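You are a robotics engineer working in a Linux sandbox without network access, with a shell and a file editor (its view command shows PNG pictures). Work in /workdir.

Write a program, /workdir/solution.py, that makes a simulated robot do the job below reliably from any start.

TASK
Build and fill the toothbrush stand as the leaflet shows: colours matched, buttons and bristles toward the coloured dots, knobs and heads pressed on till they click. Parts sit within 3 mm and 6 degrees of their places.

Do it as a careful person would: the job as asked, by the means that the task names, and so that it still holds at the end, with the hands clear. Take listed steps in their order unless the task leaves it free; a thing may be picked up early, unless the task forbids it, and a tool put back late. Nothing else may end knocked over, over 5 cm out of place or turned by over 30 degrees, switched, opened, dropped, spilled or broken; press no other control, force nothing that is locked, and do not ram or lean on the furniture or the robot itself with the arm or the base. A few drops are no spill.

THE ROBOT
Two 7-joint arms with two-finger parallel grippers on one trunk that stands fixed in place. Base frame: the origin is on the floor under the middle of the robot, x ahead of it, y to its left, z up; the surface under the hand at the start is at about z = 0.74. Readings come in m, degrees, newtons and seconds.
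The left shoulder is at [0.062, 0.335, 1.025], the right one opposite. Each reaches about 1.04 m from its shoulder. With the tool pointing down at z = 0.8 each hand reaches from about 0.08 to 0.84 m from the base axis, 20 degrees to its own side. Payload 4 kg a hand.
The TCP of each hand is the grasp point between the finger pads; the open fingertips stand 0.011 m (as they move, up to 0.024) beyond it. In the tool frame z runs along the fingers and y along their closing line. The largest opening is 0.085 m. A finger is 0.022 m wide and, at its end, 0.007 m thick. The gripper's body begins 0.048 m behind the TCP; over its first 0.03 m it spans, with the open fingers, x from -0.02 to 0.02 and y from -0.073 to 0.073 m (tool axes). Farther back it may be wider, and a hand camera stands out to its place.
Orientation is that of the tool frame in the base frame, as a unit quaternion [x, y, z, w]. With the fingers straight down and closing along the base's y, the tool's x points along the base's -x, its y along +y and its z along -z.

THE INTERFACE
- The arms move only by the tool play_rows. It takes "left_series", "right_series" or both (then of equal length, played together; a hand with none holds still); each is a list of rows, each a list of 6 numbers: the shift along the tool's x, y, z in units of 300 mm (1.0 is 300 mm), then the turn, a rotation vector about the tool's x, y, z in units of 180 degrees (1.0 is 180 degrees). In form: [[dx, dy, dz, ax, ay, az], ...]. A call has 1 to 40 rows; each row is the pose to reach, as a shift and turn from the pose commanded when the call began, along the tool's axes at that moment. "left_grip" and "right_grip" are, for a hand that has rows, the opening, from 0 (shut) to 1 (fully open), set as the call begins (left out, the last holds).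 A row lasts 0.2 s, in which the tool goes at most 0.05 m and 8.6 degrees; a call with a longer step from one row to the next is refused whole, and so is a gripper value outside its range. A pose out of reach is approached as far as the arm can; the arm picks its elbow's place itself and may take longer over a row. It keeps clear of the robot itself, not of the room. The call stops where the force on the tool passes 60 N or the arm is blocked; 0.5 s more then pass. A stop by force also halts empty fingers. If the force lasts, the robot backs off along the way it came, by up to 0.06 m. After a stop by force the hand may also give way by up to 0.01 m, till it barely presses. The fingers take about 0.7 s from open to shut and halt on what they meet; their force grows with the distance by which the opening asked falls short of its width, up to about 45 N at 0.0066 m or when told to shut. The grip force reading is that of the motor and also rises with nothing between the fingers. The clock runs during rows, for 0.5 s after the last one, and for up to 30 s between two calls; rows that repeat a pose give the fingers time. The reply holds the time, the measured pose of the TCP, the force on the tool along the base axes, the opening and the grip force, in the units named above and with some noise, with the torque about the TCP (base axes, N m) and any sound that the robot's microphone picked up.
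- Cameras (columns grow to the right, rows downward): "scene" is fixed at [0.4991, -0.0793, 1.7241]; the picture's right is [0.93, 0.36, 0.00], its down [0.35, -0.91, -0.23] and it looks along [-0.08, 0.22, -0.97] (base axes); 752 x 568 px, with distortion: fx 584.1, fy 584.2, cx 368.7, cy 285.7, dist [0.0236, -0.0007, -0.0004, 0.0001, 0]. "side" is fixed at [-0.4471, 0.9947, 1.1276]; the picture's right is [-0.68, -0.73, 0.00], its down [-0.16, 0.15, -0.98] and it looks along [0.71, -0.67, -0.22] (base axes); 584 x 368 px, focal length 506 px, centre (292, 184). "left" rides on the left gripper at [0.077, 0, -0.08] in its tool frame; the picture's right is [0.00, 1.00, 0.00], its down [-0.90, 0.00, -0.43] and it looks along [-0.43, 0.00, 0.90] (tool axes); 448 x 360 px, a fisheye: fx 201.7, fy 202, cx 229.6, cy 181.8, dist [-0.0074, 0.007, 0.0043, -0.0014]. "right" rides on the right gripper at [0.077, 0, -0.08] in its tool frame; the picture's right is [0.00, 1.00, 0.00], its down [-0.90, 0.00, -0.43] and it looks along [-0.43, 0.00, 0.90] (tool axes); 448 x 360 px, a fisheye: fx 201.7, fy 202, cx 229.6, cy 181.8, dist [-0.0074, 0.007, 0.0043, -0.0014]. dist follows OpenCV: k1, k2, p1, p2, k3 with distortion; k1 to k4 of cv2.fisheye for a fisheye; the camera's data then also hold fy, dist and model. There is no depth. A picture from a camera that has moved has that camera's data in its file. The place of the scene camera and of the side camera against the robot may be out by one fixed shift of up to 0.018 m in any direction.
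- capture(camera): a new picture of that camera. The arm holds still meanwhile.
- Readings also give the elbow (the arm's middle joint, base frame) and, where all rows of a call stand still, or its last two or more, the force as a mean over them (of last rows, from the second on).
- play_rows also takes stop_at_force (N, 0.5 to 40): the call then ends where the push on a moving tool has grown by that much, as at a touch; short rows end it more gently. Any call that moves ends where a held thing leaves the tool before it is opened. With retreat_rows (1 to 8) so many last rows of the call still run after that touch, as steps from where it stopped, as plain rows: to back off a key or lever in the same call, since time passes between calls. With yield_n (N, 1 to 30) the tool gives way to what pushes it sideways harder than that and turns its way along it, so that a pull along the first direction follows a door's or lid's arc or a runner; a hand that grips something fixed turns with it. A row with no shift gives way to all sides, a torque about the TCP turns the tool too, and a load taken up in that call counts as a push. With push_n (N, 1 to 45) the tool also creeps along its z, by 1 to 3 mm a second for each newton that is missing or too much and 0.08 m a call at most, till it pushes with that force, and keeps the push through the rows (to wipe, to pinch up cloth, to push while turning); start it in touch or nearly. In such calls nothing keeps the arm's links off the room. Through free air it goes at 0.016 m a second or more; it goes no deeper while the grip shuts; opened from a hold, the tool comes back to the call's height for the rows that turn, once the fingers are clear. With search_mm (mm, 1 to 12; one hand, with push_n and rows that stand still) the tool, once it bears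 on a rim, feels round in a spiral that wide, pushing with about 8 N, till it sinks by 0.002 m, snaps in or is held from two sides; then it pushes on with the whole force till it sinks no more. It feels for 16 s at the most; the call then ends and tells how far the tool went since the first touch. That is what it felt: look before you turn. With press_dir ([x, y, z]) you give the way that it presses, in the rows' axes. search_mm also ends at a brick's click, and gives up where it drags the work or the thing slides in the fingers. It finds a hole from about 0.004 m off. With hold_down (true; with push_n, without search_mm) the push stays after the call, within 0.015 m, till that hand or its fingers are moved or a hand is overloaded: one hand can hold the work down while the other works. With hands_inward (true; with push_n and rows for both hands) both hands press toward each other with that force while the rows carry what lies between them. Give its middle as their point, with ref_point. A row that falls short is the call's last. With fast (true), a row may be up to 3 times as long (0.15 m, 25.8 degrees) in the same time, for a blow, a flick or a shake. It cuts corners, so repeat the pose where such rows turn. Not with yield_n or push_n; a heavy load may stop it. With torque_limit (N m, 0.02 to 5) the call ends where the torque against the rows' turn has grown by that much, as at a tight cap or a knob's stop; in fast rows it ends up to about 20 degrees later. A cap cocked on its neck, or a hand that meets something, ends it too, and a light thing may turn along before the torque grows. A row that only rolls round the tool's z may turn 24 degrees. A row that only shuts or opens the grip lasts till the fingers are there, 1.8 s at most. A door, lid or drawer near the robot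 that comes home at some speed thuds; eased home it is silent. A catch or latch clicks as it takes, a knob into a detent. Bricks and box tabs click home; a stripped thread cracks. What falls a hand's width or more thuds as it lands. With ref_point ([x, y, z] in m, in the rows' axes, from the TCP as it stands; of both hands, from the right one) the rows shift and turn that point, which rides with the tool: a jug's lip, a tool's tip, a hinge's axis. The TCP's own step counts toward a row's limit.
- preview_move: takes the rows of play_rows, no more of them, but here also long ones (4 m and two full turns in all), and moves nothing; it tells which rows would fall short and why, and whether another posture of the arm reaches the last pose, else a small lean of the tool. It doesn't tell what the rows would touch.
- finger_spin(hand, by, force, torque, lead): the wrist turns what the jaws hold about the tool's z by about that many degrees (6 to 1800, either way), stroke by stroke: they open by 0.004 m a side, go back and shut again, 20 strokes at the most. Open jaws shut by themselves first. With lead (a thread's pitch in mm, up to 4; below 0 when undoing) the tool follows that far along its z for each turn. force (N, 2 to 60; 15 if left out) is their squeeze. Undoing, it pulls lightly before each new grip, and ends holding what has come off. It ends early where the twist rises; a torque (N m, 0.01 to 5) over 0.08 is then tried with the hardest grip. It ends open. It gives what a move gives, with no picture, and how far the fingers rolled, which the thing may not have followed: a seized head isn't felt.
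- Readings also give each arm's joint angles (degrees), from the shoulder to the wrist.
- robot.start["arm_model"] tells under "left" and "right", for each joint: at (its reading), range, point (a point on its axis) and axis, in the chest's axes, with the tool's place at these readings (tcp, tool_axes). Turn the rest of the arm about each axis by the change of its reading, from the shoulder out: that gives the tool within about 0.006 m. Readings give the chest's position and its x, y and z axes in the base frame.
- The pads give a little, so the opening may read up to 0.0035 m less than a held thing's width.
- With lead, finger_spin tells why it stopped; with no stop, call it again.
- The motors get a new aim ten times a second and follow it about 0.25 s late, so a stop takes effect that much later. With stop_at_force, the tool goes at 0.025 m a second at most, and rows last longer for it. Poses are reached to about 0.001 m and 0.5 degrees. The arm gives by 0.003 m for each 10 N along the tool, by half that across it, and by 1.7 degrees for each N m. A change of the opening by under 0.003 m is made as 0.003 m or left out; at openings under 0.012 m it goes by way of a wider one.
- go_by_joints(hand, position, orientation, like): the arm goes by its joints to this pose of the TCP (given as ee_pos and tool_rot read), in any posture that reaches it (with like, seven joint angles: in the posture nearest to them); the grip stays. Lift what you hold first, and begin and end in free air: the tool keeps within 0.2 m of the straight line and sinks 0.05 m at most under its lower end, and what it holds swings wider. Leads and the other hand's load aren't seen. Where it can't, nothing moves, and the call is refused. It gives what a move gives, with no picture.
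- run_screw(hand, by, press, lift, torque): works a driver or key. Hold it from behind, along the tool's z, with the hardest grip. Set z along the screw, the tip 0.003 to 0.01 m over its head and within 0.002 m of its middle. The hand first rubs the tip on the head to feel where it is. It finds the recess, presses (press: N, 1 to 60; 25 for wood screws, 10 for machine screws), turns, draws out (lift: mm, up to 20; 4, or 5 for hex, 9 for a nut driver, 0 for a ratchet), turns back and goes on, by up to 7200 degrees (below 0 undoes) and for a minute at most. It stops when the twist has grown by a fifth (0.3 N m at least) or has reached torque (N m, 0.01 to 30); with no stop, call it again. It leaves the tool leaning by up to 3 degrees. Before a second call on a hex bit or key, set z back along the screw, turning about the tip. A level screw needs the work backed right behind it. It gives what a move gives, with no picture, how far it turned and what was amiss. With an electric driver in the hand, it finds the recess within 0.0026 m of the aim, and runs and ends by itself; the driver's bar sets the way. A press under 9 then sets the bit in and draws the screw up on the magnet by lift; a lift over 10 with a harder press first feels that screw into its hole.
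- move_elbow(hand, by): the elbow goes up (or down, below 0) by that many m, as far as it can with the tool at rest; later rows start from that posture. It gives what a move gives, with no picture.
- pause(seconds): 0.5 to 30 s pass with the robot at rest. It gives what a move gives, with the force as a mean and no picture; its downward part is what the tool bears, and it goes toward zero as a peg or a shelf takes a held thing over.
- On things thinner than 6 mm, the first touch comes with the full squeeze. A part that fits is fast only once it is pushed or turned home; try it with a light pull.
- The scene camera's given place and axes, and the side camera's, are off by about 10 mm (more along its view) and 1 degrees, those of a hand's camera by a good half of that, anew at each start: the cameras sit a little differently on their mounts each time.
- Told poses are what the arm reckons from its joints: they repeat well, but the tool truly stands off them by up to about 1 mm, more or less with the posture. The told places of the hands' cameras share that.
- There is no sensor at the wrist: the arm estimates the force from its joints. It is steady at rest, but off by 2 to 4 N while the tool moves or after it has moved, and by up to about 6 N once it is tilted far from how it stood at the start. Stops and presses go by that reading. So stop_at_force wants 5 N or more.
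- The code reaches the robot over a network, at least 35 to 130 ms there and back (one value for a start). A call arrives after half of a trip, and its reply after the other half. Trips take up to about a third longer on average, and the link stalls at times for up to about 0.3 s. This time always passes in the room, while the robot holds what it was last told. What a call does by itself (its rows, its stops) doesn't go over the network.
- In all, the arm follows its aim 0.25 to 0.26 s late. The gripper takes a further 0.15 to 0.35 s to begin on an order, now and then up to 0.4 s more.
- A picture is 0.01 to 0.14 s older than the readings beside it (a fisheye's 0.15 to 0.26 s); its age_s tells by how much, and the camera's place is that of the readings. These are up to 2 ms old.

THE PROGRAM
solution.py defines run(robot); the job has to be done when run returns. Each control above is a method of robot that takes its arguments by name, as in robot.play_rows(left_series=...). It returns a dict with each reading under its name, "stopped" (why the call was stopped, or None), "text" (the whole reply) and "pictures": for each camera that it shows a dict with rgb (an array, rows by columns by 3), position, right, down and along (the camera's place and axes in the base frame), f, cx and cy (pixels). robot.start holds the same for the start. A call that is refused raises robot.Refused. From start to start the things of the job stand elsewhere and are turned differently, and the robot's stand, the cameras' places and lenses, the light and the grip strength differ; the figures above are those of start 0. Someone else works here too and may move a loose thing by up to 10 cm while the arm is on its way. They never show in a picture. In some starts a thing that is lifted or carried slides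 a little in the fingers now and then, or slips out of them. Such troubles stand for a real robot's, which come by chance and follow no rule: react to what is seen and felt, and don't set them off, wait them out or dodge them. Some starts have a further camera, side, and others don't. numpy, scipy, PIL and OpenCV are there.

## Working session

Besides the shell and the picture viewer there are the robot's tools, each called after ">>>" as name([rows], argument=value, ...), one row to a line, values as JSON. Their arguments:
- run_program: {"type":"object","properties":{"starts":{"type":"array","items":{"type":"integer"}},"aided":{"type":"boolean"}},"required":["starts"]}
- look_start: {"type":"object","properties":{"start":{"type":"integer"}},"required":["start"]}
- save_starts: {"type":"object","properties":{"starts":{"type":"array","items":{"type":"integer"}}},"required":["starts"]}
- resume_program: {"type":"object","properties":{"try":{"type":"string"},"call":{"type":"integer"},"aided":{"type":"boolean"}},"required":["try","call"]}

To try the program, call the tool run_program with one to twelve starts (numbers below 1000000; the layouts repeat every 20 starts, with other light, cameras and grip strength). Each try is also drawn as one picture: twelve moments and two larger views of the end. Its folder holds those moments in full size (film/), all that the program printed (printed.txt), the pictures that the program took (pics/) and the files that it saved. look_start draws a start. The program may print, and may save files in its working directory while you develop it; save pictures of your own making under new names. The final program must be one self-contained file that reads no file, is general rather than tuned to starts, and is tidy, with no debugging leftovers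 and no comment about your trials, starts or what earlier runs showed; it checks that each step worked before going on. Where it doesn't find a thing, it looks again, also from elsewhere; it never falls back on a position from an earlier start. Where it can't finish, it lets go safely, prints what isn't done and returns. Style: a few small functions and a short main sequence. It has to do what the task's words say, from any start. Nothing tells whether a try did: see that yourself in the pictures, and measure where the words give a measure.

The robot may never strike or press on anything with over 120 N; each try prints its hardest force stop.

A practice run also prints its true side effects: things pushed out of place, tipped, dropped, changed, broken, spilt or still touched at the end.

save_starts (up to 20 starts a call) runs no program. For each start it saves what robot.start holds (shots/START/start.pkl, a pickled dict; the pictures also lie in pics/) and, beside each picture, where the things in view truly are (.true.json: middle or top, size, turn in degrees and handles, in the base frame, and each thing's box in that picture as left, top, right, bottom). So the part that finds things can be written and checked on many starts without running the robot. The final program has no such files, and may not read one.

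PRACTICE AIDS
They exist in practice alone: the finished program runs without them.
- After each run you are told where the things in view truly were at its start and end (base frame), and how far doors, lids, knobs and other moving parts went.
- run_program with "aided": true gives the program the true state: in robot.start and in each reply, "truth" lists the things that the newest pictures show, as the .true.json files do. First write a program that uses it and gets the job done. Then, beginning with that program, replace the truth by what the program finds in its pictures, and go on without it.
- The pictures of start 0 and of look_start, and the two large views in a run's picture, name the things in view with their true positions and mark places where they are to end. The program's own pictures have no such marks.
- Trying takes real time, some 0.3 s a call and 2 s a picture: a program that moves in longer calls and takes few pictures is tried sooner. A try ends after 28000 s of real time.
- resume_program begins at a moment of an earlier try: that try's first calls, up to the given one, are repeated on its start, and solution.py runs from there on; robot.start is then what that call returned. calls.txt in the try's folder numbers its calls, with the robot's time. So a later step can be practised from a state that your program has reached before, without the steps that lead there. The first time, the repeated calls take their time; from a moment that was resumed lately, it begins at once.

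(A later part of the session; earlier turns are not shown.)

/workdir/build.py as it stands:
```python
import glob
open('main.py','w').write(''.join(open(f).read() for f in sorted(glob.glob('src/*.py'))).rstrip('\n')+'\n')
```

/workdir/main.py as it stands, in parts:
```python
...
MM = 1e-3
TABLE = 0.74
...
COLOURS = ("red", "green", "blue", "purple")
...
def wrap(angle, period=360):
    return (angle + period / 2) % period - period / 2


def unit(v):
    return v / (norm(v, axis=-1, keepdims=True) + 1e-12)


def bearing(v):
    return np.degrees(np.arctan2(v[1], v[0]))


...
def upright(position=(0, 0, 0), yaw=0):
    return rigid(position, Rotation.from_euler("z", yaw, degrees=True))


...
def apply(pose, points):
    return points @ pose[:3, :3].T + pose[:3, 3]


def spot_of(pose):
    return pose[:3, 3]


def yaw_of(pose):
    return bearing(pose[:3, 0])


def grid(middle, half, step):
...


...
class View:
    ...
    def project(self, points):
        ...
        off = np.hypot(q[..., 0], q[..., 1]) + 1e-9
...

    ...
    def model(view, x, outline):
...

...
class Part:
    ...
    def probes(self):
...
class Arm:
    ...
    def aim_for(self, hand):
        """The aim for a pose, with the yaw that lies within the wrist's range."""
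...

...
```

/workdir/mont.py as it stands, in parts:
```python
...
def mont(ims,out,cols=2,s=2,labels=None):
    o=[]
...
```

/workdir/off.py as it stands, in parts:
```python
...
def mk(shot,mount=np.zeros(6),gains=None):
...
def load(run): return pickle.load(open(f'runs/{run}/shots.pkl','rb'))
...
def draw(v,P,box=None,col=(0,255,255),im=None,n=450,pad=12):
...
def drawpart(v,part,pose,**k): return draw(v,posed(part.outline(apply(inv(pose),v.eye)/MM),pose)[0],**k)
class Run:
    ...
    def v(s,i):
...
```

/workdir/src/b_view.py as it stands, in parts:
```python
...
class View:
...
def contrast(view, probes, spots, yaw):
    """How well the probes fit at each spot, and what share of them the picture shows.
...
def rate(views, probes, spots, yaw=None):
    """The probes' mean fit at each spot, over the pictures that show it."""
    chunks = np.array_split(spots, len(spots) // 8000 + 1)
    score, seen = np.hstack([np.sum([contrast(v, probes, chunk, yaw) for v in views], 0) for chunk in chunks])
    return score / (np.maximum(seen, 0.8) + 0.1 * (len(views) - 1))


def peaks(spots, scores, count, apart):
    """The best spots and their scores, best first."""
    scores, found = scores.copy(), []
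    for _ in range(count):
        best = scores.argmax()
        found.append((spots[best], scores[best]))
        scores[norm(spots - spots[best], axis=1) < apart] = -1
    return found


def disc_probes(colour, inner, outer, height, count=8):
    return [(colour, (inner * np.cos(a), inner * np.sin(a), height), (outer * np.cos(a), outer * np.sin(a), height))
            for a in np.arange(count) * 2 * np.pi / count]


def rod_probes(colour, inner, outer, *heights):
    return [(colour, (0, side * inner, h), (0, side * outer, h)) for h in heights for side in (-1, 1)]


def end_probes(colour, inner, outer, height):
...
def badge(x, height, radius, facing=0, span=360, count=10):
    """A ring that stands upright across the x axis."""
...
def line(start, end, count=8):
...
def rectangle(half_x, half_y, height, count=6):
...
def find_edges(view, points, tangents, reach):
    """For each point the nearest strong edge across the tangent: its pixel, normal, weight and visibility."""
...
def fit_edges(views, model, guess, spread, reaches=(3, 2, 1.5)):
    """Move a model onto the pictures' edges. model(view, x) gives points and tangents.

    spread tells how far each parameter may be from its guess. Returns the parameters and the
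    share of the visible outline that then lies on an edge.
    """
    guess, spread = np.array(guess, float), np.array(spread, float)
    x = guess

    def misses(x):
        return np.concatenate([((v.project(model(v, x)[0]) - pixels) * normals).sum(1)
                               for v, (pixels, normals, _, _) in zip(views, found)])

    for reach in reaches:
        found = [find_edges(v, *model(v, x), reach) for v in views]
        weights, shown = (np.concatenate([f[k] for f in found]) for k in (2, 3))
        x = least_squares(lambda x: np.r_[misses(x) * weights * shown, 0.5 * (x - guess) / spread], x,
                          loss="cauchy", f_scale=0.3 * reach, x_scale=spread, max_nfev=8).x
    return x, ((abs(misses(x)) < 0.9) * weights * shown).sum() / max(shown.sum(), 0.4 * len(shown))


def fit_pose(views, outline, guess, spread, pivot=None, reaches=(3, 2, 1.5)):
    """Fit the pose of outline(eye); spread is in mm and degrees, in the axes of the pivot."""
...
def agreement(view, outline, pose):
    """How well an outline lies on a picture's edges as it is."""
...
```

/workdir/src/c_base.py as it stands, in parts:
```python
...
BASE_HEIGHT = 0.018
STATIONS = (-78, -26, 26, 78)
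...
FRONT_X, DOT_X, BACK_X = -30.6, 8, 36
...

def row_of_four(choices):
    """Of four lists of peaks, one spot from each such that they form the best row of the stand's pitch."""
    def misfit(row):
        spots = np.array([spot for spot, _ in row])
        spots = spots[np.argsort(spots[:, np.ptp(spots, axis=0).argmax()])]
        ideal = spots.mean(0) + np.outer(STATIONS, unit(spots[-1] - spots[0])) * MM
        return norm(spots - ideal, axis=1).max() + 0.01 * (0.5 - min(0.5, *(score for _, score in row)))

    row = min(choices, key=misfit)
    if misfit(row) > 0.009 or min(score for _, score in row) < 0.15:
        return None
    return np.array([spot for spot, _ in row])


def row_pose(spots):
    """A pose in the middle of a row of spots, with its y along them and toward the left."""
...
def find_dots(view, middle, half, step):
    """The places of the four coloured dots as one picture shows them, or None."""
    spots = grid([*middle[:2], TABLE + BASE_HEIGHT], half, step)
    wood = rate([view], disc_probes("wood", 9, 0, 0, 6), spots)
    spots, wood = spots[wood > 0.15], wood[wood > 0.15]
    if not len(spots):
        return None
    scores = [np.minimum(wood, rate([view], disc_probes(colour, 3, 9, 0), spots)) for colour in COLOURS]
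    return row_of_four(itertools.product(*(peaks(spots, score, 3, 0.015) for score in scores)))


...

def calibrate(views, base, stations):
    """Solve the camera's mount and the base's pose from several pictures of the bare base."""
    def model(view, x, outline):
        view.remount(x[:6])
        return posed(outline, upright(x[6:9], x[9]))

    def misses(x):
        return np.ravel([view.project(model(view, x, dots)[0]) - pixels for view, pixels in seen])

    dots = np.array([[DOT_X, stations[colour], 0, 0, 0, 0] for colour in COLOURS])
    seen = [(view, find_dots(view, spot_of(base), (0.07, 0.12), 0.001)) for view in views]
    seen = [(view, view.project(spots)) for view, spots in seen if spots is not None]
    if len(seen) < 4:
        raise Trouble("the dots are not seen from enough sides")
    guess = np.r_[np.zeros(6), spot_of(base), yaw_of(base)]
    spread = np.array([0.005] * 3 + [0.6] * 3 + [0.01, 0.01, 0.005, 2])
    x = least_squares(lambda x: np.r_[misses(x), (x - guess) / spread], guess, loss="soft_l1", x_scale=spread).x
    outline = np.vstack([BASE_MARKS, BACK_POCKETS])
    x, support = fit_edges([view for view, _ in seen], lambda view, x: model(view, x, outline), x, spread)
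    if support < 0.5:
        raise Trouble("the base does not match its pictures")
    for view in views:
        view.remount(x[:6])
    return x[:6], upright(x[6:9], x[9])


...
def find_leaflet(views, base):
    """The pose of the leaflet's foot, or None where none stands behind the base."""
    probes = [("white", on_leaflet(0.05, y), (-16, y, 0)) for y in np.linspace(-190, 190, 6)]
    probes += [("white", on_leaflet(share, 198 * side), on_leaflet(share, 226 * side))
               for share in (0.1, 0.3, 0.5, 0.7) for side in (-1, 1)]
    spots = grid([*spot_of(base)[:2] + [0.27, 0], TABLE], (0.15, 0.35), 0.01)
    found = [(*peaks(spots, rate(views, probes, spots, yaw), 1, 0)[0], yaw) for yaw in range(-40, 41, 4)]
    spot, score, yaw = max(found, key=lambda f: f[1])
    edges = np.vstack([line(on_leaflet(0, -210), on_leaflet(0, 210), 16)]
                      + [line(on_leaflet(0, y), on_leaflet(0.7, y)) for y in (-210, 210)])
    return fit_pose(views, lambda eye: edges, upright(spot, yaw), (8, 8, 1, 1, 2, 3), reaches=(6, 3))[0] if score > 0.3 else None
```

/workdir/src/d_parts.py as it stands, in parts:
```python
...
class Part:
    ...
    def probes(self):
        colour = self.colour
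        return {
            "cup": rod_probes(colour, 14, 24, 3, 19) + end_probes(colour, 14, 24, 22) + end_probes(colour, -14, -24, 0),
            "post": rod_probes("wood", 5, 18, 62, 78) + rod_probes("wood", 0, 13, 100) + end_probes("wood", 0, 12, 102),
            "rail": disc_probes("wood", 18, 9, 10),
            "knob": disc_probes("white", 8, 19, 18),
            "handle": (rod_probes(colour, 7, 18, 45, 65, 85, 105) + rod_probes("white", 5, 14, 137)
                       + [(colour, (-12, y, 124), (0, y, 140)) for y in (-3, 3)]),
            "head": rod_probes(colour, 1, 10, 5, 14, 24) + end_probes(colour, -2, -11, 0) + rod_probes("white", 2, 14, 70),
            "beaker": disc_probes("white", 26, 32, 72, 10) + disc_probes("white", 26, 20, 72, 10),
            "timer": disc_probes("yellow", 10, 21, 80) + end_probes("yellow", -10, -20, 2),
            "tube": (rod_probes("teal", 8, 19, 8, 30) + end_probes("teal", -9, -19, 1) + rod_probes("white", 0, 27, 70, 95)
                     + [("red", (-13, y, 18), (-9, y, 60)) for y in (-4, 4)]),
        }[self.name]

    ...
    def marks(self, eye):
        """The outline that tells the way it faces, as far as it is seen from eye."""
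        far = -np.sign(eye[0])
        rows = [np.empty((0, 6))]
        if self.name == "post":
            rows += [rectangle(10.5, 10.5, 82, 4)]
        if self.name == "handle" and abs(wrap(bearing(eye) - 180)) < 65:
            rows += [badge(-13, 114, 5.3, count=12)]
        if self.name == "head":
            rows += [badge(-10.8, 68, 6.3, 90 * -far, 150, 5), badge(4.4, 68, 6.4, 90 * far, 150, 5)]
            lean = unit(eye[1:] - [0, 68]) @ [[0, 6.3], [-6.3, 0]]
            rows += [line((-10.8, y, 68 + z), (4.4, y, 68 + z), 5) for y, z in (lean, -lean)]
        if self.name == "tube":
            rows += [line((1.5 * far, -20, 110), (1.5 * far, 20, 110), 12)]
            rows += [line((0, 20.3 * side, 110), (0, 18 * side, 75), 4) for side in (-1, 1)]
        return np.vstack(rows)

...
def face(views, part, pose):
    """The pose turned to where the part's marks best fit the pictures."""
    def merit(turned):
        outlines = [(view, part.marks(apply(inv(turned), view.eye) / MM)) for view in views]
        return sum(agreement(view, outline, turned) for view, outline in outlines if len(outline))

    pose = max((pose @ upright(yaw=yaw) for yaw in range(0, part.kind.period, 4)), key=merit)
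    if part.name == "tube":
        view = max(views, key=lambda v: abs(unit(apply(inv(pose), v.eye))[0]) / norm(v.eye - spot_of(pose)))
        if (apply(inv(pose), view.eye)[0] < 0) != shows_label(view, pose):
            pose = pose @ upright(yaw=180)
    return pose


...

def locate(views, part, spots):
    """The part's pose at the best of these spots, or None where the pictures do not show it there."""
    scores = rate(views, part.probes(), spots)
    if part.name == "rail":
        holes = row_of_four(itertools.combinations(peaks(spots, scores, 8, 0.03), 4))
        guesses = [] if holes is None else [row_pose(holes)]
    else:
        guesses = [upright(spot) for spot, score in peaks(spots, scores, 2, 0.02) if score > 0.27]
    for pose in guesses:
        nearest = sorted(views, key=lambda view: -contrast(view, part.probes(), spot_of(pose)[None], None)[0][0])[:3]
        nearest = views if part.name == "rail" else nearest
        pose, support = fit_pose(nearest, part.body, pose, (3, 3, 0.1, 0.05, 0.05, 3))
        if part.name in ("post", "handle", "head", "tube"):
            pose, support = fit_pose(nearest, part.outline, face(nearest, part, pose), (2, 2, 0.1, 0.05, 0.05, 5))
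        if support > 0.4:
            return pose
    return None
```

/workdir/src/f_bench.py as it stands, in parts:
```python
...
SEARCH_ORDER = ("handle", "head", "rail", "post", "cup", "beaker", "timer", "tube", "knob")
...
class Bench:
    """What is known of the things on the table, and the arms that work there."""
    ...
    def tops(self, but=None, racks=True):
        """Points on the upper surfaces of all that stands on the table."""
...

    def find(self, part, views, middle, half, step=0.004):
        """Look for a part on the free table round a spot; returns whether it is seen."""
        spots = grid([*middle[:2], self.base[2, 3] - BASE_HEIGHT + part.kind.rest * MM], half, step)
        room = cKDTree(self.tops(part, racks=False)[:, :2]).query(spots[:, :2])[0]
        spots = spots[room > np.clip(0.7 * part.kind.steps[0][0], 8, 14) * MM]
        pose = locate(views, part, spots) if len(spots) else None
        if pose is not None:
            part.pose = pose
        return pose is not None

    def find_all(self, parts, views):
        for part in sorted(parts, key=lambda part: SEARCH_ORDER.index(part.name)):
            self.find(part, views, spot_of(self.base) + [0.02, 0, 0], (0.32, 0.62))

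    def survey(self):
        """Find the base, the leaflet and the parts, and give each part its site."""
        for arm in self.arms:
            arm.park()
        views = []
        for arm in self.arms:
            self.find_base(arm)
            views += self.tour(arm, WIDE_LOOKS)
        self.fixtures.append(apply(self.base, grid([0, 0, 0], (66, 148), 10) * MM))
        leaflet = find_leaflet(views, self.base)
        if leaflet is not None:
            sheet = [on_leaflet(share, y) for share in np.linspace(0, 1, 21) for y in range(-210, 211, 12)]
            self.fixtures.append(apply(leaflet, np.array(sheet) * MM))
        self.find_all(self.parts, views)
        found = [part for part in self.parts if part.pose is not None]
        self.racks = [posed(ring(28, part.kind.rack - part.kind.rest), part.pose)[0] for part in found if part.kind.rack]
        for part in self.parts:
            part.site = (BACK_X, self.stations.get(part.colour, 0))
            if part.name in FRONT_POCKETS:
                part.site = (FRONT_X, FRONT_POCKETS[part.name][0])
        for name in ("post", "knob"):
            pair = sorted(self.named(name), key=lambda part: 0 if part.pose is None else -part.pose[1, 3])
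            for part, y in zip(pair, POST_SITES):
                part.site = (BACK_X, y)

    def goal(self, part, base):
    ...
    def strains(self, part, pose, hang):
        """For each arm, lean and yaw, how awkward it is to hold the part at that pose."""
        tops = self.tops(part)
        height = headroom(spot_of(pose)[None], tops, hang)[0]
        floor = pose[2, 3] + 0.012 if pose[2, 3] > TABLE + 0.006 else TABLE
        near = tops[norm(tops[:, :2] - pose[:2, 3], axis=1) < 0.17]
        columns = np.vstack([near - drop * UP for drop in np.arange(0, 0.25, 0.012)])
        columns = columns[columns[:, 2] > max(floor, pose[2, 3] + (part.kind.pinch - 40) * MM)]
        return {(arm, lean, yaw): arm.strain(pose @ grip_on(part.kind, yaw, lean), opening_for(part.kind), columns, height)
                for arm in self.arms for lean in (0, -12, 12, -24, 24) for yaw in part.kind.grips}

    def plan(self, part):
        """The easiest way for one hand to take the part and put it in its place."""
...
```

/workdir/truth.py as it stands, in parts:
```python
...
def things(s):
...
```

View /workdir/start0/pics/000_scene.png

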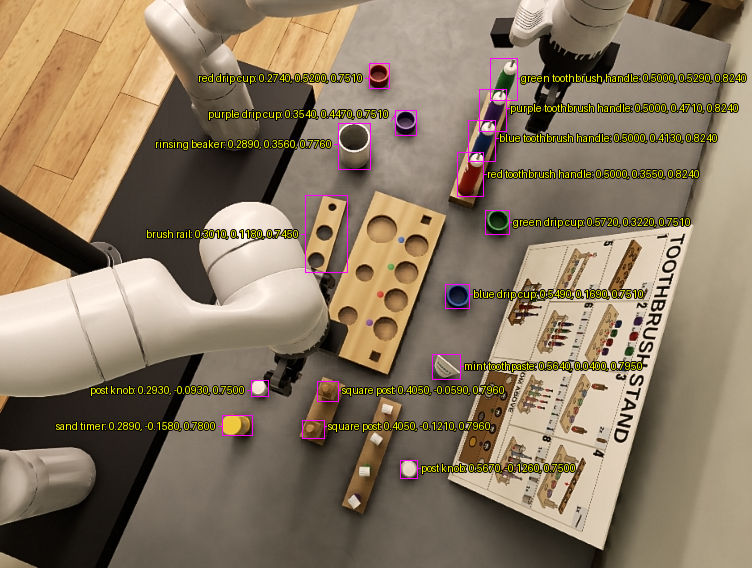

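```bash
cd /workdir && python - <<'E'
import re
s=open('src/b_view.py').read()
old=s[s.index("    for reach in reaches:\n        found"):s.index("    return x, ((abs(misses")]
new='''    def residuals(x, scale):
        robust = scale * np.arctan(misses(x) * weights * shown / scale)
        return np.r_[robust, 0.4 * (x - guess) / spread]

    for reach in reaches:
        found = [find_edges(v, *model(v, x), reach) for v in views]
        weights, shown = (np.concatenate([f[k] for f in found]) for k in (2, 3))
        x = least_squares(residuals, x, x_scale=spread, max_nfev=8, args=(0.35 * reach,)).x
'''
s=s.replace(old,new); open('src/b_view.py','w').write(s)
E
cat > t21.py <<'E'
from off import *
r=Run('015_start0'); V=[r.v(i) for i in (8,9,10,11,20,21,22,23)]
base=r.d['bases']['right']; p=Part('rail')
spots=grid([*(spot_of(base)+[.02,0,0])[:2],base[2,3]-.018],(.32,.62),.004)
sc=rate(V,p.probes(),spots)
for s,c in peaks(spots,sc,20,.03): print(s*1e3,round(float(c),2))
im=np.clip(sc.reshape(161,311)*400+60,0,255).astype(np.uint8)[::-1,::-1]
cv2.imwrite('v/a.png',cv2.resize(im,None,fx=3,fy=3,interpolation=cv2.INTER_NEAREST))
E
python t21.py
```

```text
[337.45 120.84 740.36] 0.47
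[ 505.45 -199.16  740.36] 0.43
[425.45 180.84 740.36] 0.41
[505.45 -55.16 740.36] 0.41
[ 505.45 -147.16  740.36] 0.41
[337.45 152.84 740.36] 0.37
[337.45  88.84 740.36] 0.36
[ 153.45 -403.16  740.36] 0.36
[157.45 444.84 740.36] 0.32
[333.45 188.84 740.36] 0.32
[337.45  48.84 740.36] 0.31
[ 505.45 -103.16  740.36] 0.31
[ 369.45 -127.16  740.36] 0.29
[353.45 -15.16 740.36] 0.29
[393.45 -19.16 740.36] 0.29
[297.45 136.84 740.36] 0.28
[293.45 188.84 740.36] 0.28
[501.45 532.84 740.36] 0.28
[421.45 232.84 740.36] 0.27
[629.45  44.84 740.36] 0.27
```

View /workdir/v/a.png

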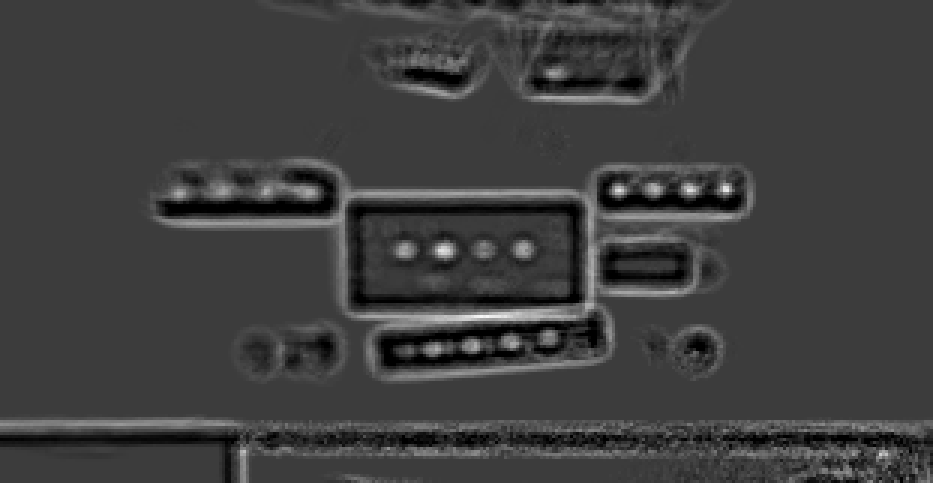

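```bash
cd /workdir && cat > t22.py <<'E'
from off import *
ims=[];lab=[]
for run,ids in (('015_start0',(36,37,38,45,53,84)),('015_start2',(36,37,38,39,40,41))):
    r=Run(run)
    for i in ids:
        e=[e for e in r.ev if i in e[1] and e[0].startswith('post')]
        if not e: continue
        e=max(e,key=lambda e:e[4]); v=r.v(i); p=Part('post')
        P=apply(e[3],np.array([[0,0,20],[0,0,104]])*MM); uv=v.project(P); c=uv.mean(0); 
        ims.append(drawpart(v,p,e[3],n=300,box=(c[0]-50,c[1]-50,100))); lab.append(f'{i} {e[4]:.2f}')
mont(ims,'v/a.png',cols=4,s=1,labels=lab)
E
python t22.py
```

```text
(no output)
```

View /workdir/v/a.png

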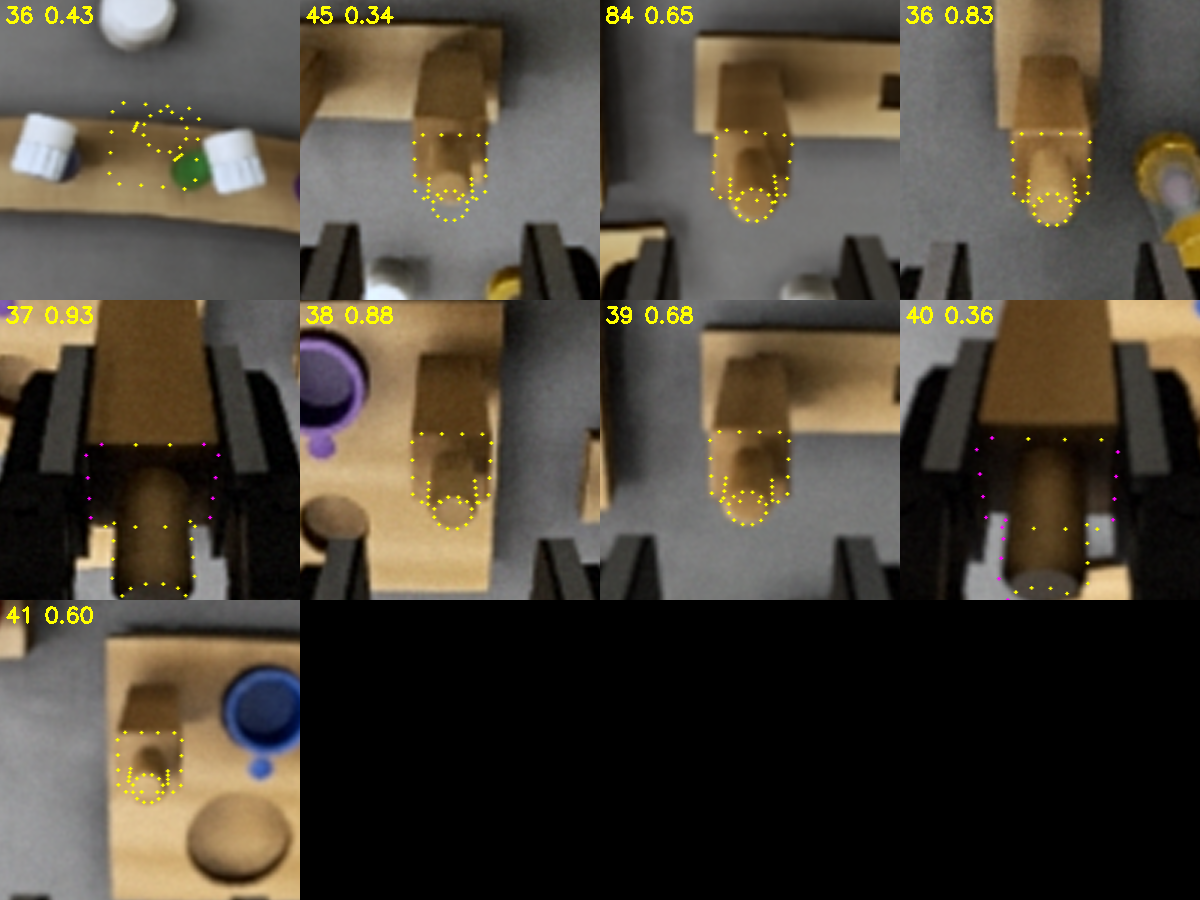

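```bash
cd /workdir && cat > t22.py <<'E'
from off import *
r=Run('015_start2'); ims=[];lab=[]
P={(n,c):p for n,c,p,_ in r.d['parts']}
for i in (8,9,10,11):
    v=r.v(i); pts=np.vstack([apply(P['handle',c],np.array([[0,0,60],[0,0,158]])*MM) for c in COLOURS])
    ims.append(draw(v,pts,n=400,pad=8)); lab.append(str(i))
for i in (20,21):
    v=r.v(i); pts=np.vstack([apply(P['head',c],np.array([[0,0,0],[0,0,75]])*MM) for c in COLOURS])
    ims.append(draw(v,pts,n=400,pad=8)); lab.append(str(i))
mont(ims,'v/a.png',cols=3,s=1,labels=lab)
E
python t22.py; grep -n "=====\|TROUBLE\|plan" runs/015_start2/log.txt | tail -12 | cut -c1-200; grep -n "post\b\|post\.\|TROUBLE" runs/015_start0/log.txt | cut -c1-170 | head -20
```

```text
159: 134  196   plan purple cup 2.5 left grip [300.   0.] turn -30
173: 146  217 ===== post [ 404.8 -219.7  742.1][-0.5 -0.  -0. ]
174: 146  217   plan post 2.8 right grip [-91.  -0.] turn 0
182: 152  238   plan post 2.5 right grip [-89.   0.] turn 0
197: 165  256 ===== post [ 405.1 -158.1  744.3][ 0.1 -0.   0. ]
198: 165  256   plan post 2.7 left grip [180.   0.] turn 0
208: 171  273   plan post 2.5 left grip [265.   0.] turn 0
223: 184  296 ===== rail [261.1  49.4 738.6][10.8  0.   0. ]
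224: 184  296   plan rail 2.5 left grip [281.   0.] turn 0
229: 188  302   plan rail 2.5 left grip [281.  -1.] turn 0
243: 200  321 ===== knob [552.7  -2.2 740.3][ 0.1 -0.  -0. ]
244: 200  321 TROUBLE in plan no hand can take it to its place
74:  78  105   fit locate post.body [20, 21, 22] sup 0.80 d [-1.2 -1.4 -0. ] [ 0.  -0.   0.1] -> [ 404.2 -120.6  744.4] 0.1
75:  78  105   fit locate post.outline [20, 21, 22] sup 0.80 d [ 0.4 -0.1 -0. ] [ 0.  -0.  -1.3] -> [ 404.6 -120.6  744.3] 2.7
76:  78  105   fit locate post.body [22, 21, 8] sup 0.60 d [ 1.6 -1.  -0. ] [ 0.  0. -0.] -> [199.1  79.8 744.4] -0.0
77:  78  105   fit locate post.outline [22, 21, 8] sup 0.56 d [-0.8 -0.1  0. ] [ 0.  -0.   0.7] -> [199.1  79.  744.4] 88.7
171: 145  228 ===== post [ 404.6 -120.6  744.3][ 2.7 -0.   0. ]
172: 145  228   plan post 2.5 left grip [183.   0.] turn 0
176: 149  234   fit locate post.body [36] sup 0.23 d [-3.7  1.3 -0. ] [-0.  -0.   0.1] -> [ 396.9 -121.3  744.4] 0.1
177: 149  234   fit locate post.outline [36] sup 0.25 d [-0.6 -0.1 -0. ] [ 0.   0.  19.1] -> [ 396.8 -121.9  744.4] 91.2
178: 149  234   fit locate post.body [36] sup 0.14 d [-4.  -0.4  0. ] [-0. -0. -0.] -> [ 396.6 -121.   744.4] -0.0
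179: 149  234   fit locate post.outline [36] sup 0.20 d [-0.2 -0.3 -0. ] [ 0.  -0.   8.5] -> [ 396.8 -121.3  744.4] 84.5
180: 149  234   fit locate post.body [36] sup 0.43 d [-2.   0.5 -0. ] [ 0. -0.  0.] -> [ 502.6 -128.2  744.4] 0.0
181: 149  234   fit locate post.outline [36] sup 0.39 d [-0.1  0.9 -0. ] [-0.  -0.  -2.8] -> [ 501.9 -127.6  744.4] 41.2
201: 176  270   fit locate post.body [41, 42, 43] sup 0.85 d [-1.2  2.3 -0. ] [-0. -0.  0.] -> [ 404.3 -120.9  744.4] 0.0
202: 176  270   fit locate post.outline [41, 42, 43] sup 0.84 d [-0.   0.4 -0. ] [ 0.  -0.   1.4] -> [ 404.2 -120.4  744.3] 1.4
203: 176  270   plan post 2.5 right grip [-179.    0.] turn 0
208: 181  279   fit locate post.body [45] sup 0.21 d [-0.1  1.8 -0. ] [-0. -0.  0.] -> [ 400.1 -122.7  744.4] 0.0
209: 181  279   fit locate post.outline [45] sup 0.34 d [-0.2 -0.   0. ] [-0.   0.  -2.8] -> [ 399.9 -122.7  744.4] 1.2
210: 181  279   fit locate post.body [45] sup 0.21 d [-0.1  1.8 -0. ] [-0. -0.  0.] -> [ 400.1 -122.7  744.4] 0.0
211: 181  279   fit locate post.outline [45] sup 0.34 d [-0.2 -0.   0. ] [-0.   0.  -2.8] -> [ 399.9 -122.7  744.4] 1.2
212: 181  279   fit locate post.body [45] sup 0.25 d [-0.3  0.1 -0. ] [ 0. -0.  0.] -> [ 499.9 -124.3  744.4] 0.0
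```

View /workdir/v/a.png

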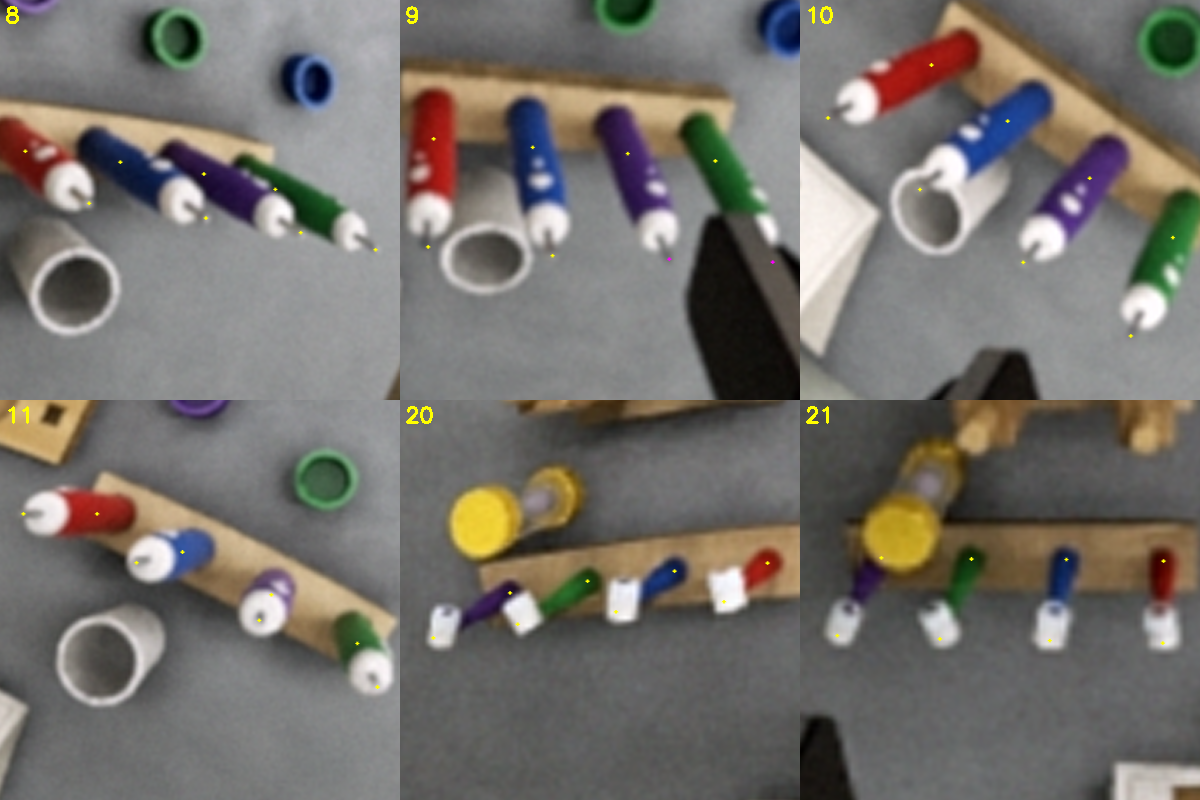

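```bash
cd /workdir && python - <<'E'
def sub(f,a,b):
    s=open(f).read(); assert s.count(a)==1,(f,a,s.count(a)); open(f,'w').write(s.replace(a,b))
def between(f,a,b,new):
    s=open(f).read(); i=s.index(a); j=s.index(b,i) if b else len(s); open(f,'w').write(s[:i]+new+s[j:])
open('ed.py','w').write('''def sub(f,a,b):
    f='src/'+f; s=open(f).read(); assert s.count(a)==1,(f,a,s.count(a)); open(f,'w').write(s.replace(a,b))
def between(f,a,b,new):
    f='src/'+f; s=open(f).read(); i=s.index(a); j=s.index(b,i) if b else len(s); open(f,'w').write(s[:i]+new+s[j:])
''')
from ed import *
between('b_view.py','def peaks(','def disc_probes','''def peaks(spots, scores, count, apart):
    """The indices of the best spots, best first."""
    scores, found = scores.copy(), []
    for _ in range(count):
        found.append(scores.argmax())
        scores[norm(spots - spots[found[-1]], axis=1) < apart] = -1
    return found


def best_poses(views, probes, spots, yaws=(None,), count=1):
    """The upright poses at which the probes fit best, each with its score."""
    if not len(spots):
        return []
    scores = np.array([rate(views, probes, spots, yaw) for yaw in yaws])
    return [(upright(spots[k], yaws[scores[:, k].argmax()] or 0), scores[:, k].max())
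            for k in peaks(spots, scores.max(0), count, 0.007)]


''')
between('c_base.py','def row_of_four','def calibrate','''def row_pose(dots):
    """A pose in the middle of a row of dots, with its y along them and toward the left."""
    along = np.linalg.svd(dots - dots.mean(0))[2][0]
    return upright(dots.mean(0), wrap(bearing(along) - 90, 180))


def find_dots(view, middle, half, step):
    """The places of the four coloured dots as one picture shows them, or None."""
    def misfit(row):
        dots, score = spots[list(row)], scores[range(4), row].min()
        ideal = apply(row_pose(dots), np.outer(STATIONS, [0, MM, 0]))
        return norm(dots[np.argsort(dots[:, 1])] - ideal, axis=1).max() + 0.01 * max(0, 0.5 - score) + (score < 0.15)

    spots = grid([*middle[:2], TABLE + BASE_HEIGHT], half, step)
    wood = rate([view], disc_probes("wood", 9, 0, 0, 6), spots)
    spots, wood = spots[wood > 0.15], wood[wood > 0.15]
    if not len(spots):
        return None
    scores = np.minimum(wood, [rate([view], disc_probes(colour, 3, 9, 0), spots) for colour in COLOURS])
    row = min(itertools.product(*(peaks(spots, score, 3, 0.015) for score in scores)), key=misfit)
    return spots[list(row)] if misfit(row) < 0.009 else None


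def base_from_dots(dots):
    """The base's pose and each colour's station, from the row of dots."""
    stations = {COLOURS[k]: y for k, y in zip(np.argsort(dots[:, 1]), STATIONS)}
    return row_pose(dots) @ upright([-DOT_X * MM, 0, 0]), stations


''')
between('c_base.py','    found = [(*peaks','    edges = ','''    pose, score = best_poses(views, probes, spots, range(-40, 41, 4))[0]
''')
between('c_base.py','    return fit_pose(views, lambda eye: edges',None,'''    return fit_pose(views, lambda eye: edges, pose, (8, 8, 1, 1, 2, 3), reaches=(6, 3))[0] if score > 0.3 else None


''')
sub('d_parts.py','''disc_probes("wood", 18, 9, 10),''','''([("wood", (16 * side, y, 10), (30 * side, y, 10)) for y in (-135, -52, 52, 135) for side in (-1, 1)]
                     + [("wood", (x, 139 * side, 10), (x, 153 * side, 10)) for x in (-12, 12) for side in (-1, 1)]
                     + [("wood", (0, y + 26 * np.sign(y), 10), (0, y, 10)) for y in STATIONS]),''')
sub('d_parts.py','''            rows += [rectangle(10.5, 10.5, 82, 4)]
''','''            rows += [rectangle(10.5, 10.5, 82, 4)]
            for side in (upright(yaw=yaw) for yaw in range(0, 360, 90)):
                if apply(inv(side), eye)[0] > 14:
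                    corners = apply(side, np.array([(10.5, y, h) for y, h in ((10.5, 82), (10.5, 10), (-10.5, 10), (-10.5, 82))]))
                    rows += [line(a, b, 5) for a, b in zip(corners, corners[1:])]
''')
between('d_parts.py','''            rows += [badge(-10.8, 68''','''        if self.name == "tube"''','''            rows += [badge(-11.3, 66, 6.3, 90 * -far, 150, 5), badge(4.4, 66, 6.4, 90 * far, 150, 5)]
            lean = unit(eye[1:] - [0, 66]) @ [[0, 6.3], [-6.3, 0]]
            rows += [line((-11.3, y, 66 + z), (4.4, y, 66 + z), 5) for y, z in (lean, -lean)]
''')
between('d_parts.py','    def merit(turned):','    pose = max(','''    def merit(turned):
        outlines = [(view, part.marks(apply(inv(turned), view.eye) / MM)) for view in views]
        if part.name == "handle":
            return sum(contrast(view, button, spot_of(turned)[None], yaw_of(turned))[0][0] for view, seen in outlines if len(seen))
        return sum(agreement(view, outline, turned) for view, outline in outlines)

    button = [(part.colour, (-10, 8 * side, 113), (-13, 3 * side, h)) for side in (-1, 1) for h in (112, 116)]
    button += [(part.colour, (-13, y, 105), (-13, y, 112)) for y in (-2, 2)]
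''')
between('d_parts.py','def locate',None,'''def locate(views, part, spots, believed=None):
    """The part's pose at the best of these spots, or None where the pictures do not show it there."""
    probes, yaws = part.probes(), (None,)
    if part.name == "rail":
        spots, yaws = spots[rate(views, disc_probes("wood", 6, 45, 10), spots) > 0.15], range(-90, 90, 3)
    guesses = best_poses(views, probes, spots, yaws, 4)
    guesses = [pose for pose, score in guesses if score > max(0.27, 0.7 * guesses[0][1])]
    found = []
    for pose in guesses + ([] if believed is None else [believed]):
        scores = [contrast(view, probes, spot_of(pose)[None], yaw_of(pose) if part.name == "rail" else None)[0][0] for view in views]
        best = [views[k] for k in np.argsort(scores)[-3:]]
        pose, support = fit_pose(best, part.body, pose, (3, 3, 0.1, 0.05, 0.05, 3 if part.name == "rail" else 0.01))
        if part.name in ("post", "handle", "head", "tube"):
            pose, support = fit_pose(best, part.outline, face(best, part, pose), (2, 2, 0.1, 0.05, 0.05, 5))
        if support > 0.4 and max(scores) > 0.15:
            found.append((support + 0.5 * np.mean(np.sort(scores)[-3:]), pose))
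    return max(found, key=lambda f: f[0])[1] if found else None


''')
between('f_bench.py','    def find(self','    def survey','''    def find(self, part, views, middle, half, step=0.004):
        """Look for a part on the free table round a spot; returns whether it is seen."""
        spots = grid([*middle[:2], self.base[2, 3] - BASE_HEIGHT + part.kind.rest * MM], half, step)
        room = cKDTree(self.tops(part, racks=False)[:, :2]).query(spots[:, :2])[0]
        pose = locate(views, part, spots[room > np.clip(0.7 * part.kind.steps[0][0], 8, 14) * MM], part.pose)
        if pose is not None:
            part.pose = pose
        return pose is not None

    def find_all(self, parts, views):
        for part in sorted(parts, key=lambda part: SEARCH_ORDER.index(part.name)):
            self.find(part, views, spot_of(self.base) + [0.06, 0, 0], (0.3, 0.62))

''')
sub('f_bench.py','''        near = tops[norm(tops[:, :2] - pose[:2, 3], axis=1) < 0.17]
''','''        away = norm(tops[:, :2] - pose[:2, 3], axis=1)
        near = tops[(away > 0.008) & (away < 0.17)]
''')
sub('b_view.py','''    chunks = np.array_split(spots, len(spots) // 8000 + 1)
''','''    if not len(spots):
        return np.zeros(0)
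    chunks = np.array_split(spots, len(spots) // 8000 + 1)
''')
E
cat > t20.py <<'E'
from off import *
import sys
C=pickle.load(open('calib.pkl','rb'))
class R: pass
def bench_for(name):
    s=int(name.split('start')[1]); r=R(); r.start=pickle.load(open(f'shots/{s%20}/start.pkl','rb')); b=Bench(r)
    if name.startswith('014'):
        S=load(name); V=[mk(S[i],C[s,S[i][0]][0],C[s,S[i][0]][2]) for i in (2,3,4,11,12,13)]; B={k:C[s,k][1] for k in ('left','right')}
    else:
        u=Run(name); V=[u.v(i) for i in (8,9,10,11,20,21,22,23)]; B=u.d['bases']
    for a in b.arms: a.park=lambda:None
    def fb(arm): b.base=arm.base=B[arm.side]; b.stations=dict(zip(['purple','red','green','blue'],STATIONS))
    b.find_base=fb; b.tour=lambda arm,l:V[:len(V)//2] if arm.sign>0 else V[len(V)//2:]
    b.V=V
    return s,b
if __name__=='__main__':
  for name in sys.argv[2:]:
    s,b=bench_for(name)
    t=time.time(); b.survey(); print(name,'%.1fs'%(time.time()-t),'leaflet',b.fixtures[-1][17]*1e3 if len(b.fixtures)>1 else None)
    T=things(s%20); out=[]
    for p in b.parts:
        nm={'tube':'toothpaste'}.get(p.name,p.name); tr=[x for x in T if x['name'].endswith(nm) and (p.colour is None or x['name'].startswith(p.colour))]
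        if p.pose is None: out.append(f'{p} MISSING'); continue
        o=f'{str(p)[:1]}{p.name[:3]}'
        if tr:
            x=min(tr,key=lambda x:norm(x['centre'][:2]-p.pose[:2,3])); o+=' %.0f'%(norm(x['centre'][:2]-p.pose[:2,3])*1e3)
            if p.kind.period>15: o+='/%.0f'%wrap(yaw_of(p.pose)-x['yaw']-90,p.kind.period)
        else: o+=' y%.0f'%wrap(yaw_of(p.pose))
        out.append(o)
    print('  ',', '.join(out)); out=[]; t=time.time()
    if sys.argv[1]!='p': continue
    for p in b.parts:
        if p.pose is None: continue
        try:
            pl=b.plan(p); b.active=pl.arm; a=pl.arm.aim_for(p.pose@pl.grip); p.pose=b.goal(p,b.base)@pl.turn; e=pl.arm.aim_for(p.pose@pl.grip)
            out.append('%s%s %.1f%s%.0f>%.0f/%.0f'%(str(p)[0],p.name[:3],pl.cost,pl.arm.side[0],a[3],e[3],a[4]))
        except Trouble: out.append(f'{p} NOPLAN'); p.pose=b.goal(p,b.base)
    print('  ','%.0fs'%(time.time()-t),', '.join(out))
E
python build.py; export OMP_NUM_THREADS=1 OPENBLAS_NUM_THREADS=1; (python t20.py s 015_start0 014_start{0,1,2,3,4} > o1 2>&1 &  python t20.py s 015_start2 014_start{5,6,7,8,9} > o2 2>&1; wait); cat o1 o2
```

```text
015_start0 11.9s leaflet [632.55  85.23 743.91]
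   rcup 1, gcup 2, bcup 1, pcup 2, ppos 0/-3, ppos 1/1, rrai 0/0, kkno 1, kkno 1, rhan 1/1, ghan 1/3, bhan 1/1, phan 1/-0, rhea y3, ghea y22, bhea y-15, phea y-31, bbea 1, ttim 0, ttub 1/1
014_start0 11.0s leaflet [632.47  85.03 744.73]
   rcup 2, gcup 2, bcup 1, pcup 2, ppos 1/-2, ppos 125/-7, rrai 0/1, kkno 0, kkno 1, rhan 1/3, ghan 3/20, bhan 1/6, phan 1/14, rhea y4, ghea y25, bhea y-13, phea y-28, bbea 1, ttim 1, ttub 0/3
014_start1 10.8s leaflet [702.2  -87.22 746.54]
   rcup 2, gcup 1, bcup 2, pcup 1, ppos 4/-1, ppos 2/2, rrai 1/0, kkno 2, kkno 686, rhan 1/0, ghan 2/3, bhan 2/0, phan 2/-1, rhea y6, ghea y26, bhea y-19, phea y-32, bbea 2, ttim 4, ttub 2/2
014_start2 10.1s leaflet [649.36  26.07 745.04]
   rcup 0, gcup 2, bcup 2, pcup 1, ppos 2/-4, ppos 1/0, rrai 1/-0, kkno 2, kkno 1, rhan 2/2, ghan 2/11, bhan 2/6, phan 2/-26, rhea y5, ghea y29, bhea y-16, phea y-30, bbea 2, ttim 3, ttub 1/-4
014_start3 10.2s leaflet [627.29  80.1  743.8 ]
   rcup 0, gcup 1, bcup 0, pcup 0, ppos 2/-2, ppos 1/0, rrai 1/-0, kkno 1, kkno 1, rhan 0/-0, ghan 0/173, bhan 0/3, phan 0/-2, rhea y4, ghea y24, bhea y-15, phea y-31, bbea 1, ttim 2, ttub 1/-1
014_start4 10.1s leaflet [637.03 -69.4  743.98]
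   rcup 1, gcup 2, bcup 2, pcup 1, ppos 3/-3, ppos 2/-1, rrai 1/-1, kkno 2, kkno 3, rhan 1/1, ghan 2/4, bhan 1/2, phan 2/5, rhea y7, ghea y25, bhea y-14, phea y-29, bbea 2, ttim 3, ttub 3/3
015_start2 12.2s leaflet [650.31  25.18 744.13]
   rcup 0, gcup 1, bcup 1, pcup 0, ppos 1/1, ppos 1/0, rrai 0/-0, kkno 0, kkno 1, rhan 1/5, ghan 0/6, bhan 1/3, phan 1/1, rhea y7, ghea y20, bhea y-12, phea y-32, bbea 1, ttim 1, ttub 1/3
014_start5 10.7s leaflet [641.81 -84.48 745.25]
   rcup 0, gcup 0, bcup 1, purple cup MISSING, ppos 2/-2, ppos 1/2, rrai 0/-0, kkno 1, kkno 1, rhan 1/4, ghan 1/1, bhan 1/2, phan 1/15, rhea y3, ghea y26, bhea y-17, phea y-30, bbea 0, ttim 2, ttub 1/-1
014_start6 10.6s leaflet [642.41  40.74 744.36]
   rcup 1, gcup 1, bcup 1, pcup 1, ppos 3/-3, ppos 1/2, rrai 2/-0, kkno 1, kkno 1, rhan 1/4, ghan 1/0, bhan 1/4, phan 1/7, rhea y7, ghea y20, bhea y-13, phea y-22, bbea 0, ttim 1, ttub 1/-180
014_start7 10.2s leaflet [711.62  51.62 745.65]
   rcup 1, gcup 2, bcup 2, pcup 1, ppos 3/2, ppos 1/-1, rrai 0/-0, kkno 1, kkno 1, rhan 2/1, ghan 1/8, bhan 2/-0, phan 2/-1, rhea y8, ghea y29, bhea y-15, phea y-27, bbea 2, ttim 1, ttub 1/-1
014_start8 9.9s leaflet [629.68  27.8  743.65]
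   rcup 2, gcup 1, bcup 1, pcup 3, ppos 3/2, ppos 3/4, rrai 1/0, kkno 1, kkno 1, rhan 2/-1, ghan 3/2, bhan 2/-2, phan 2/11, rhea y3, ghea y24, bhea y-17, phea y-25, bbea 2, ttim 4, ttub 0/-0
014_start9 10.7s leaflet [689.55  12.76 746.05]
   rcup 1, gcup 1, bcup 2, pcup 1, ppos 3/-0, post MISSING, rrai 1/-0, kkno 1, kkno 2, rhan 1/2, ghan 1/8, bhan 1/5, phan 2/7, rhea y8, ghea y22, bhea y-14, phea y-34, bbea 4, ttim 1, ttub 1/-4
```

```bash
cd /workdir && export OMP_NUM_THREADS=1 OPENBLAS_NUM_THREADS=1; (python t20.py p 015_start0 014_start{1,3,4} > o1 2>&1 &  python t20.py p 015_start2 014_start{6,7,8} > o2 2>&1; wait); cat o1 o2 | awk 'NR%3!=2'
```

```text
015_start0 12.4s leaflet [632.55  85.23 743.91]
   1s rcup 2.9l180>180/-0, gcup 3.0l120>90/-12, bcup 2.5l255>255/-0, pcup 2.5l255>255/0, ppos 2.5l267>180/-0, ppos 2.5l181>180/-0, rrai 3.5l275>270/0, kkno 2.7r-180>-180/-0, kkno 2.7l240>240/-0, rhan 3.2l51>20/0, ghan 4.1l298>320/-12, bhan 3.8l53>40/-0, phan 4.8l32>40/-12, rhea 4.7l3>0/0, ghea 8.3l22>0/0, bhea 3.8l165>180/-0, phea 3.9r-31>0/0, bbea 3.6l195>0/-12, ttim 3.0l0>0/-12, ttub 3.3l71>0/-12
014_start1 10.7s leaflet [702.2  -87.22 746.54]
   1s rcup 3.0l225>225/-0, gcup 2.5l255>255/0, bcup 2.5l285>285/0, pcup 3.2l180>270/-12, ppos 2.7r-91>-180/-0, ppos 2.5r-178>-180/-0, rrai 2.5r-78>-90/0, kkno 2.5r-135>-135/-0, knob NOPLAN, rhan 3.5l60>30/0, ghan 5.5l318>-20/-24, bhan 3.8l52>40/-0, phan 5.1l31>40/-12, rhea 5.4r-174>-180/-0, ghea 7.6r-334>0/-0, bhea 3.8r-19>0/-0, phea 3.7r-32>0/0, bbea 3.2r-300>0/-12, ttim 3.1r-45>0/-12, ttub 3.1r-317>0/-12
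014_start3 10.0s leaflet [627.29  80.1  743.8 ]
   1s rcup 2.7l30>30/-0, gcup 2.5l255>255/0, bcup 3.0l60>75/12, pcup 3.0l210>270/-12, ppos 2.7r-92>-90/-0, ppos 2.7l180>180/0, rrai 2.7l271>270/0, kkno 3.0r-180>-180/-0, kkno 2.5r-180>-180/-0, rhan 3.4l60>30/0, ghan 6.4l108>-40/0, bhan 3.8l55>40/0, phan 3.8l30>40/0, rhea 5.3r-176>-180/-0, ghea 7.7r-156>-180/-0, bhea 4.0r-15>0/0, phea 3.7r-31>0/0, bbea 3.6l150>0/-12, ttim 3.3r-75>0/-12, ttub 3.1r-146>0/-12
014_start4 10.4s leaflet [637.03 -69.4  743.98]
   1s rcup 3.4l195>195/-12, gcup 2.7l60>75/0, bcup 3.0l150>90/-12, pcup 2.9l255>255/0, ppos 2.7r-93>-180/-0, ppos 2.5r-91>-180/-0, rrai 2.5r-97>-90/0, kkno 2.9r-165>-165/-0, kkno 2.5r-180>-180/0, rhan 3.4l61>30/0, ghan 5.5l319>-20/-24, bhan 3.8l54>40/-0, phan 3.9l37>40/0, rhea 5.7r-173>-180/-0, ghea 8.0r-155>-180/-0, bhea 3.8r-14>-0/0, phea 3.7r-29>-0/0, bbea 3.2l15>-0/-12, ttim 3.8r-150>-0/-24, ttub 3.1r-299>-0/-12
015_start2 12.3s leaflet [650.31  25.18 744.13]
   1s rcup 3.7l195>195/-24, gcup 3.1l330>285/-12, bcup 2.5l315>285/0, pcup 2.5l300>285/-0, ppos 2.5l91>90/0, ppos 2.7r-180>-180/0, rrai 2.5r-79>-90/0, kkno 3.0r-75>-75/-0, kkno 2.8l180>180/-0, rhan 3.2l55>20/0, ghan 6.0l321>-20/-24, bhan 3.8l55>40/0, phan 3.8l33>40/0, rhea 5.4r-173>-180/-0, ghea 7.9r-160>-180/-0, bhea 4.1r-12>0/0, phea 3.7r-32>0/0, bbea 3.2l15>0/-12, ttim 3.3r-15>0/-12, ttub 3.6l12>0/-12
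014_start6 10.7s leaflet [642.41  40.74 744.36]
   1s rcup 2.7l180>180/-0, gcup 2.5l255>255/-0, bcup 3.1l60>75/12, pcup 4.6l150>270/-12, ppos 2.7r-93>-180/-0, ppos 2.6r-178>-180/0, rrai 2.5r-97>-90/-0, kkno 2.6r-165>-165/0, kkno 2.5r-180>-180/0, rhan 3.4l54>20/-0, ghan 5.5l315>-20/-24, bhan 3.8l56>40/-0, phan 3.9l39>40/-0, rhea 5.1r-173>-180/-0, ghea 8.6r-160>-180/-0, bhea 3.8r-13>0/0, phea 3.7r-202>-180/-0, bbea 3.3l255>0/-12, ttim 3.5r-150>0/-12, ttub 3.4r-135>0/-12
014_start7 9.9s leaflet [711.62  51.62 745.65]
   1s rcup 3.3l345>0/-12, gcup 2.5l330>285/-0, bcup 3.2l180>105/12, pcup 2.5l255>255/0, ppos 3.1r-88>-180/-0, ppos 2.8l269>180/-0, rrai 2.5l275>270/0, kkno 2.5l255>255/-0, kkno 2.5l180>180/-0, rhan 3.2l61>30/0, ghan 4.1l303>320/-12, bhan 3.8l52>40/0, phan 3.9l31>40/0, rhea 6.7r-172>-180/-0, ghea 8.8r-151>-180/12, bhea 5.4l165>180/12, phea 4.2r-27>0/0, bbea 3.2l360>0/-12, ttim 3.1l285>0/-12, ttub 3.3r-232>0/-12
014_start8 9.9s leaflet [629.68  27.8  743.65]
   1s rcup 3.7l180>195/-24, gcup 3.1l195>255/-12, bcup 2.5l255>255/-0, pcup 2.5l315>285/0, ppos 2.7r-88>-90/-0, ppos 2.6r-176>-180/0, rrai 3.0r-86>-90/-12, kkno 2.8r-180>-180/-0, kkno 2.6r-285>-285/-0, rhan 3.4l59>30/0, ghan 5.5l317>-20/-24, bhan 3.9l50>40/0, phan 3.9l43>40/0, rhea 5.4r-177>-180/-0, ghea 7.9r-156>-180/-0, bhea 3.8r-17>-0/0, phea 4.3r-25>-0/0, bbea 3.0r-0>-0/-12, ttim 3.1r-345>-0/-12, ttub 3.3l-16>-0/-12
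```

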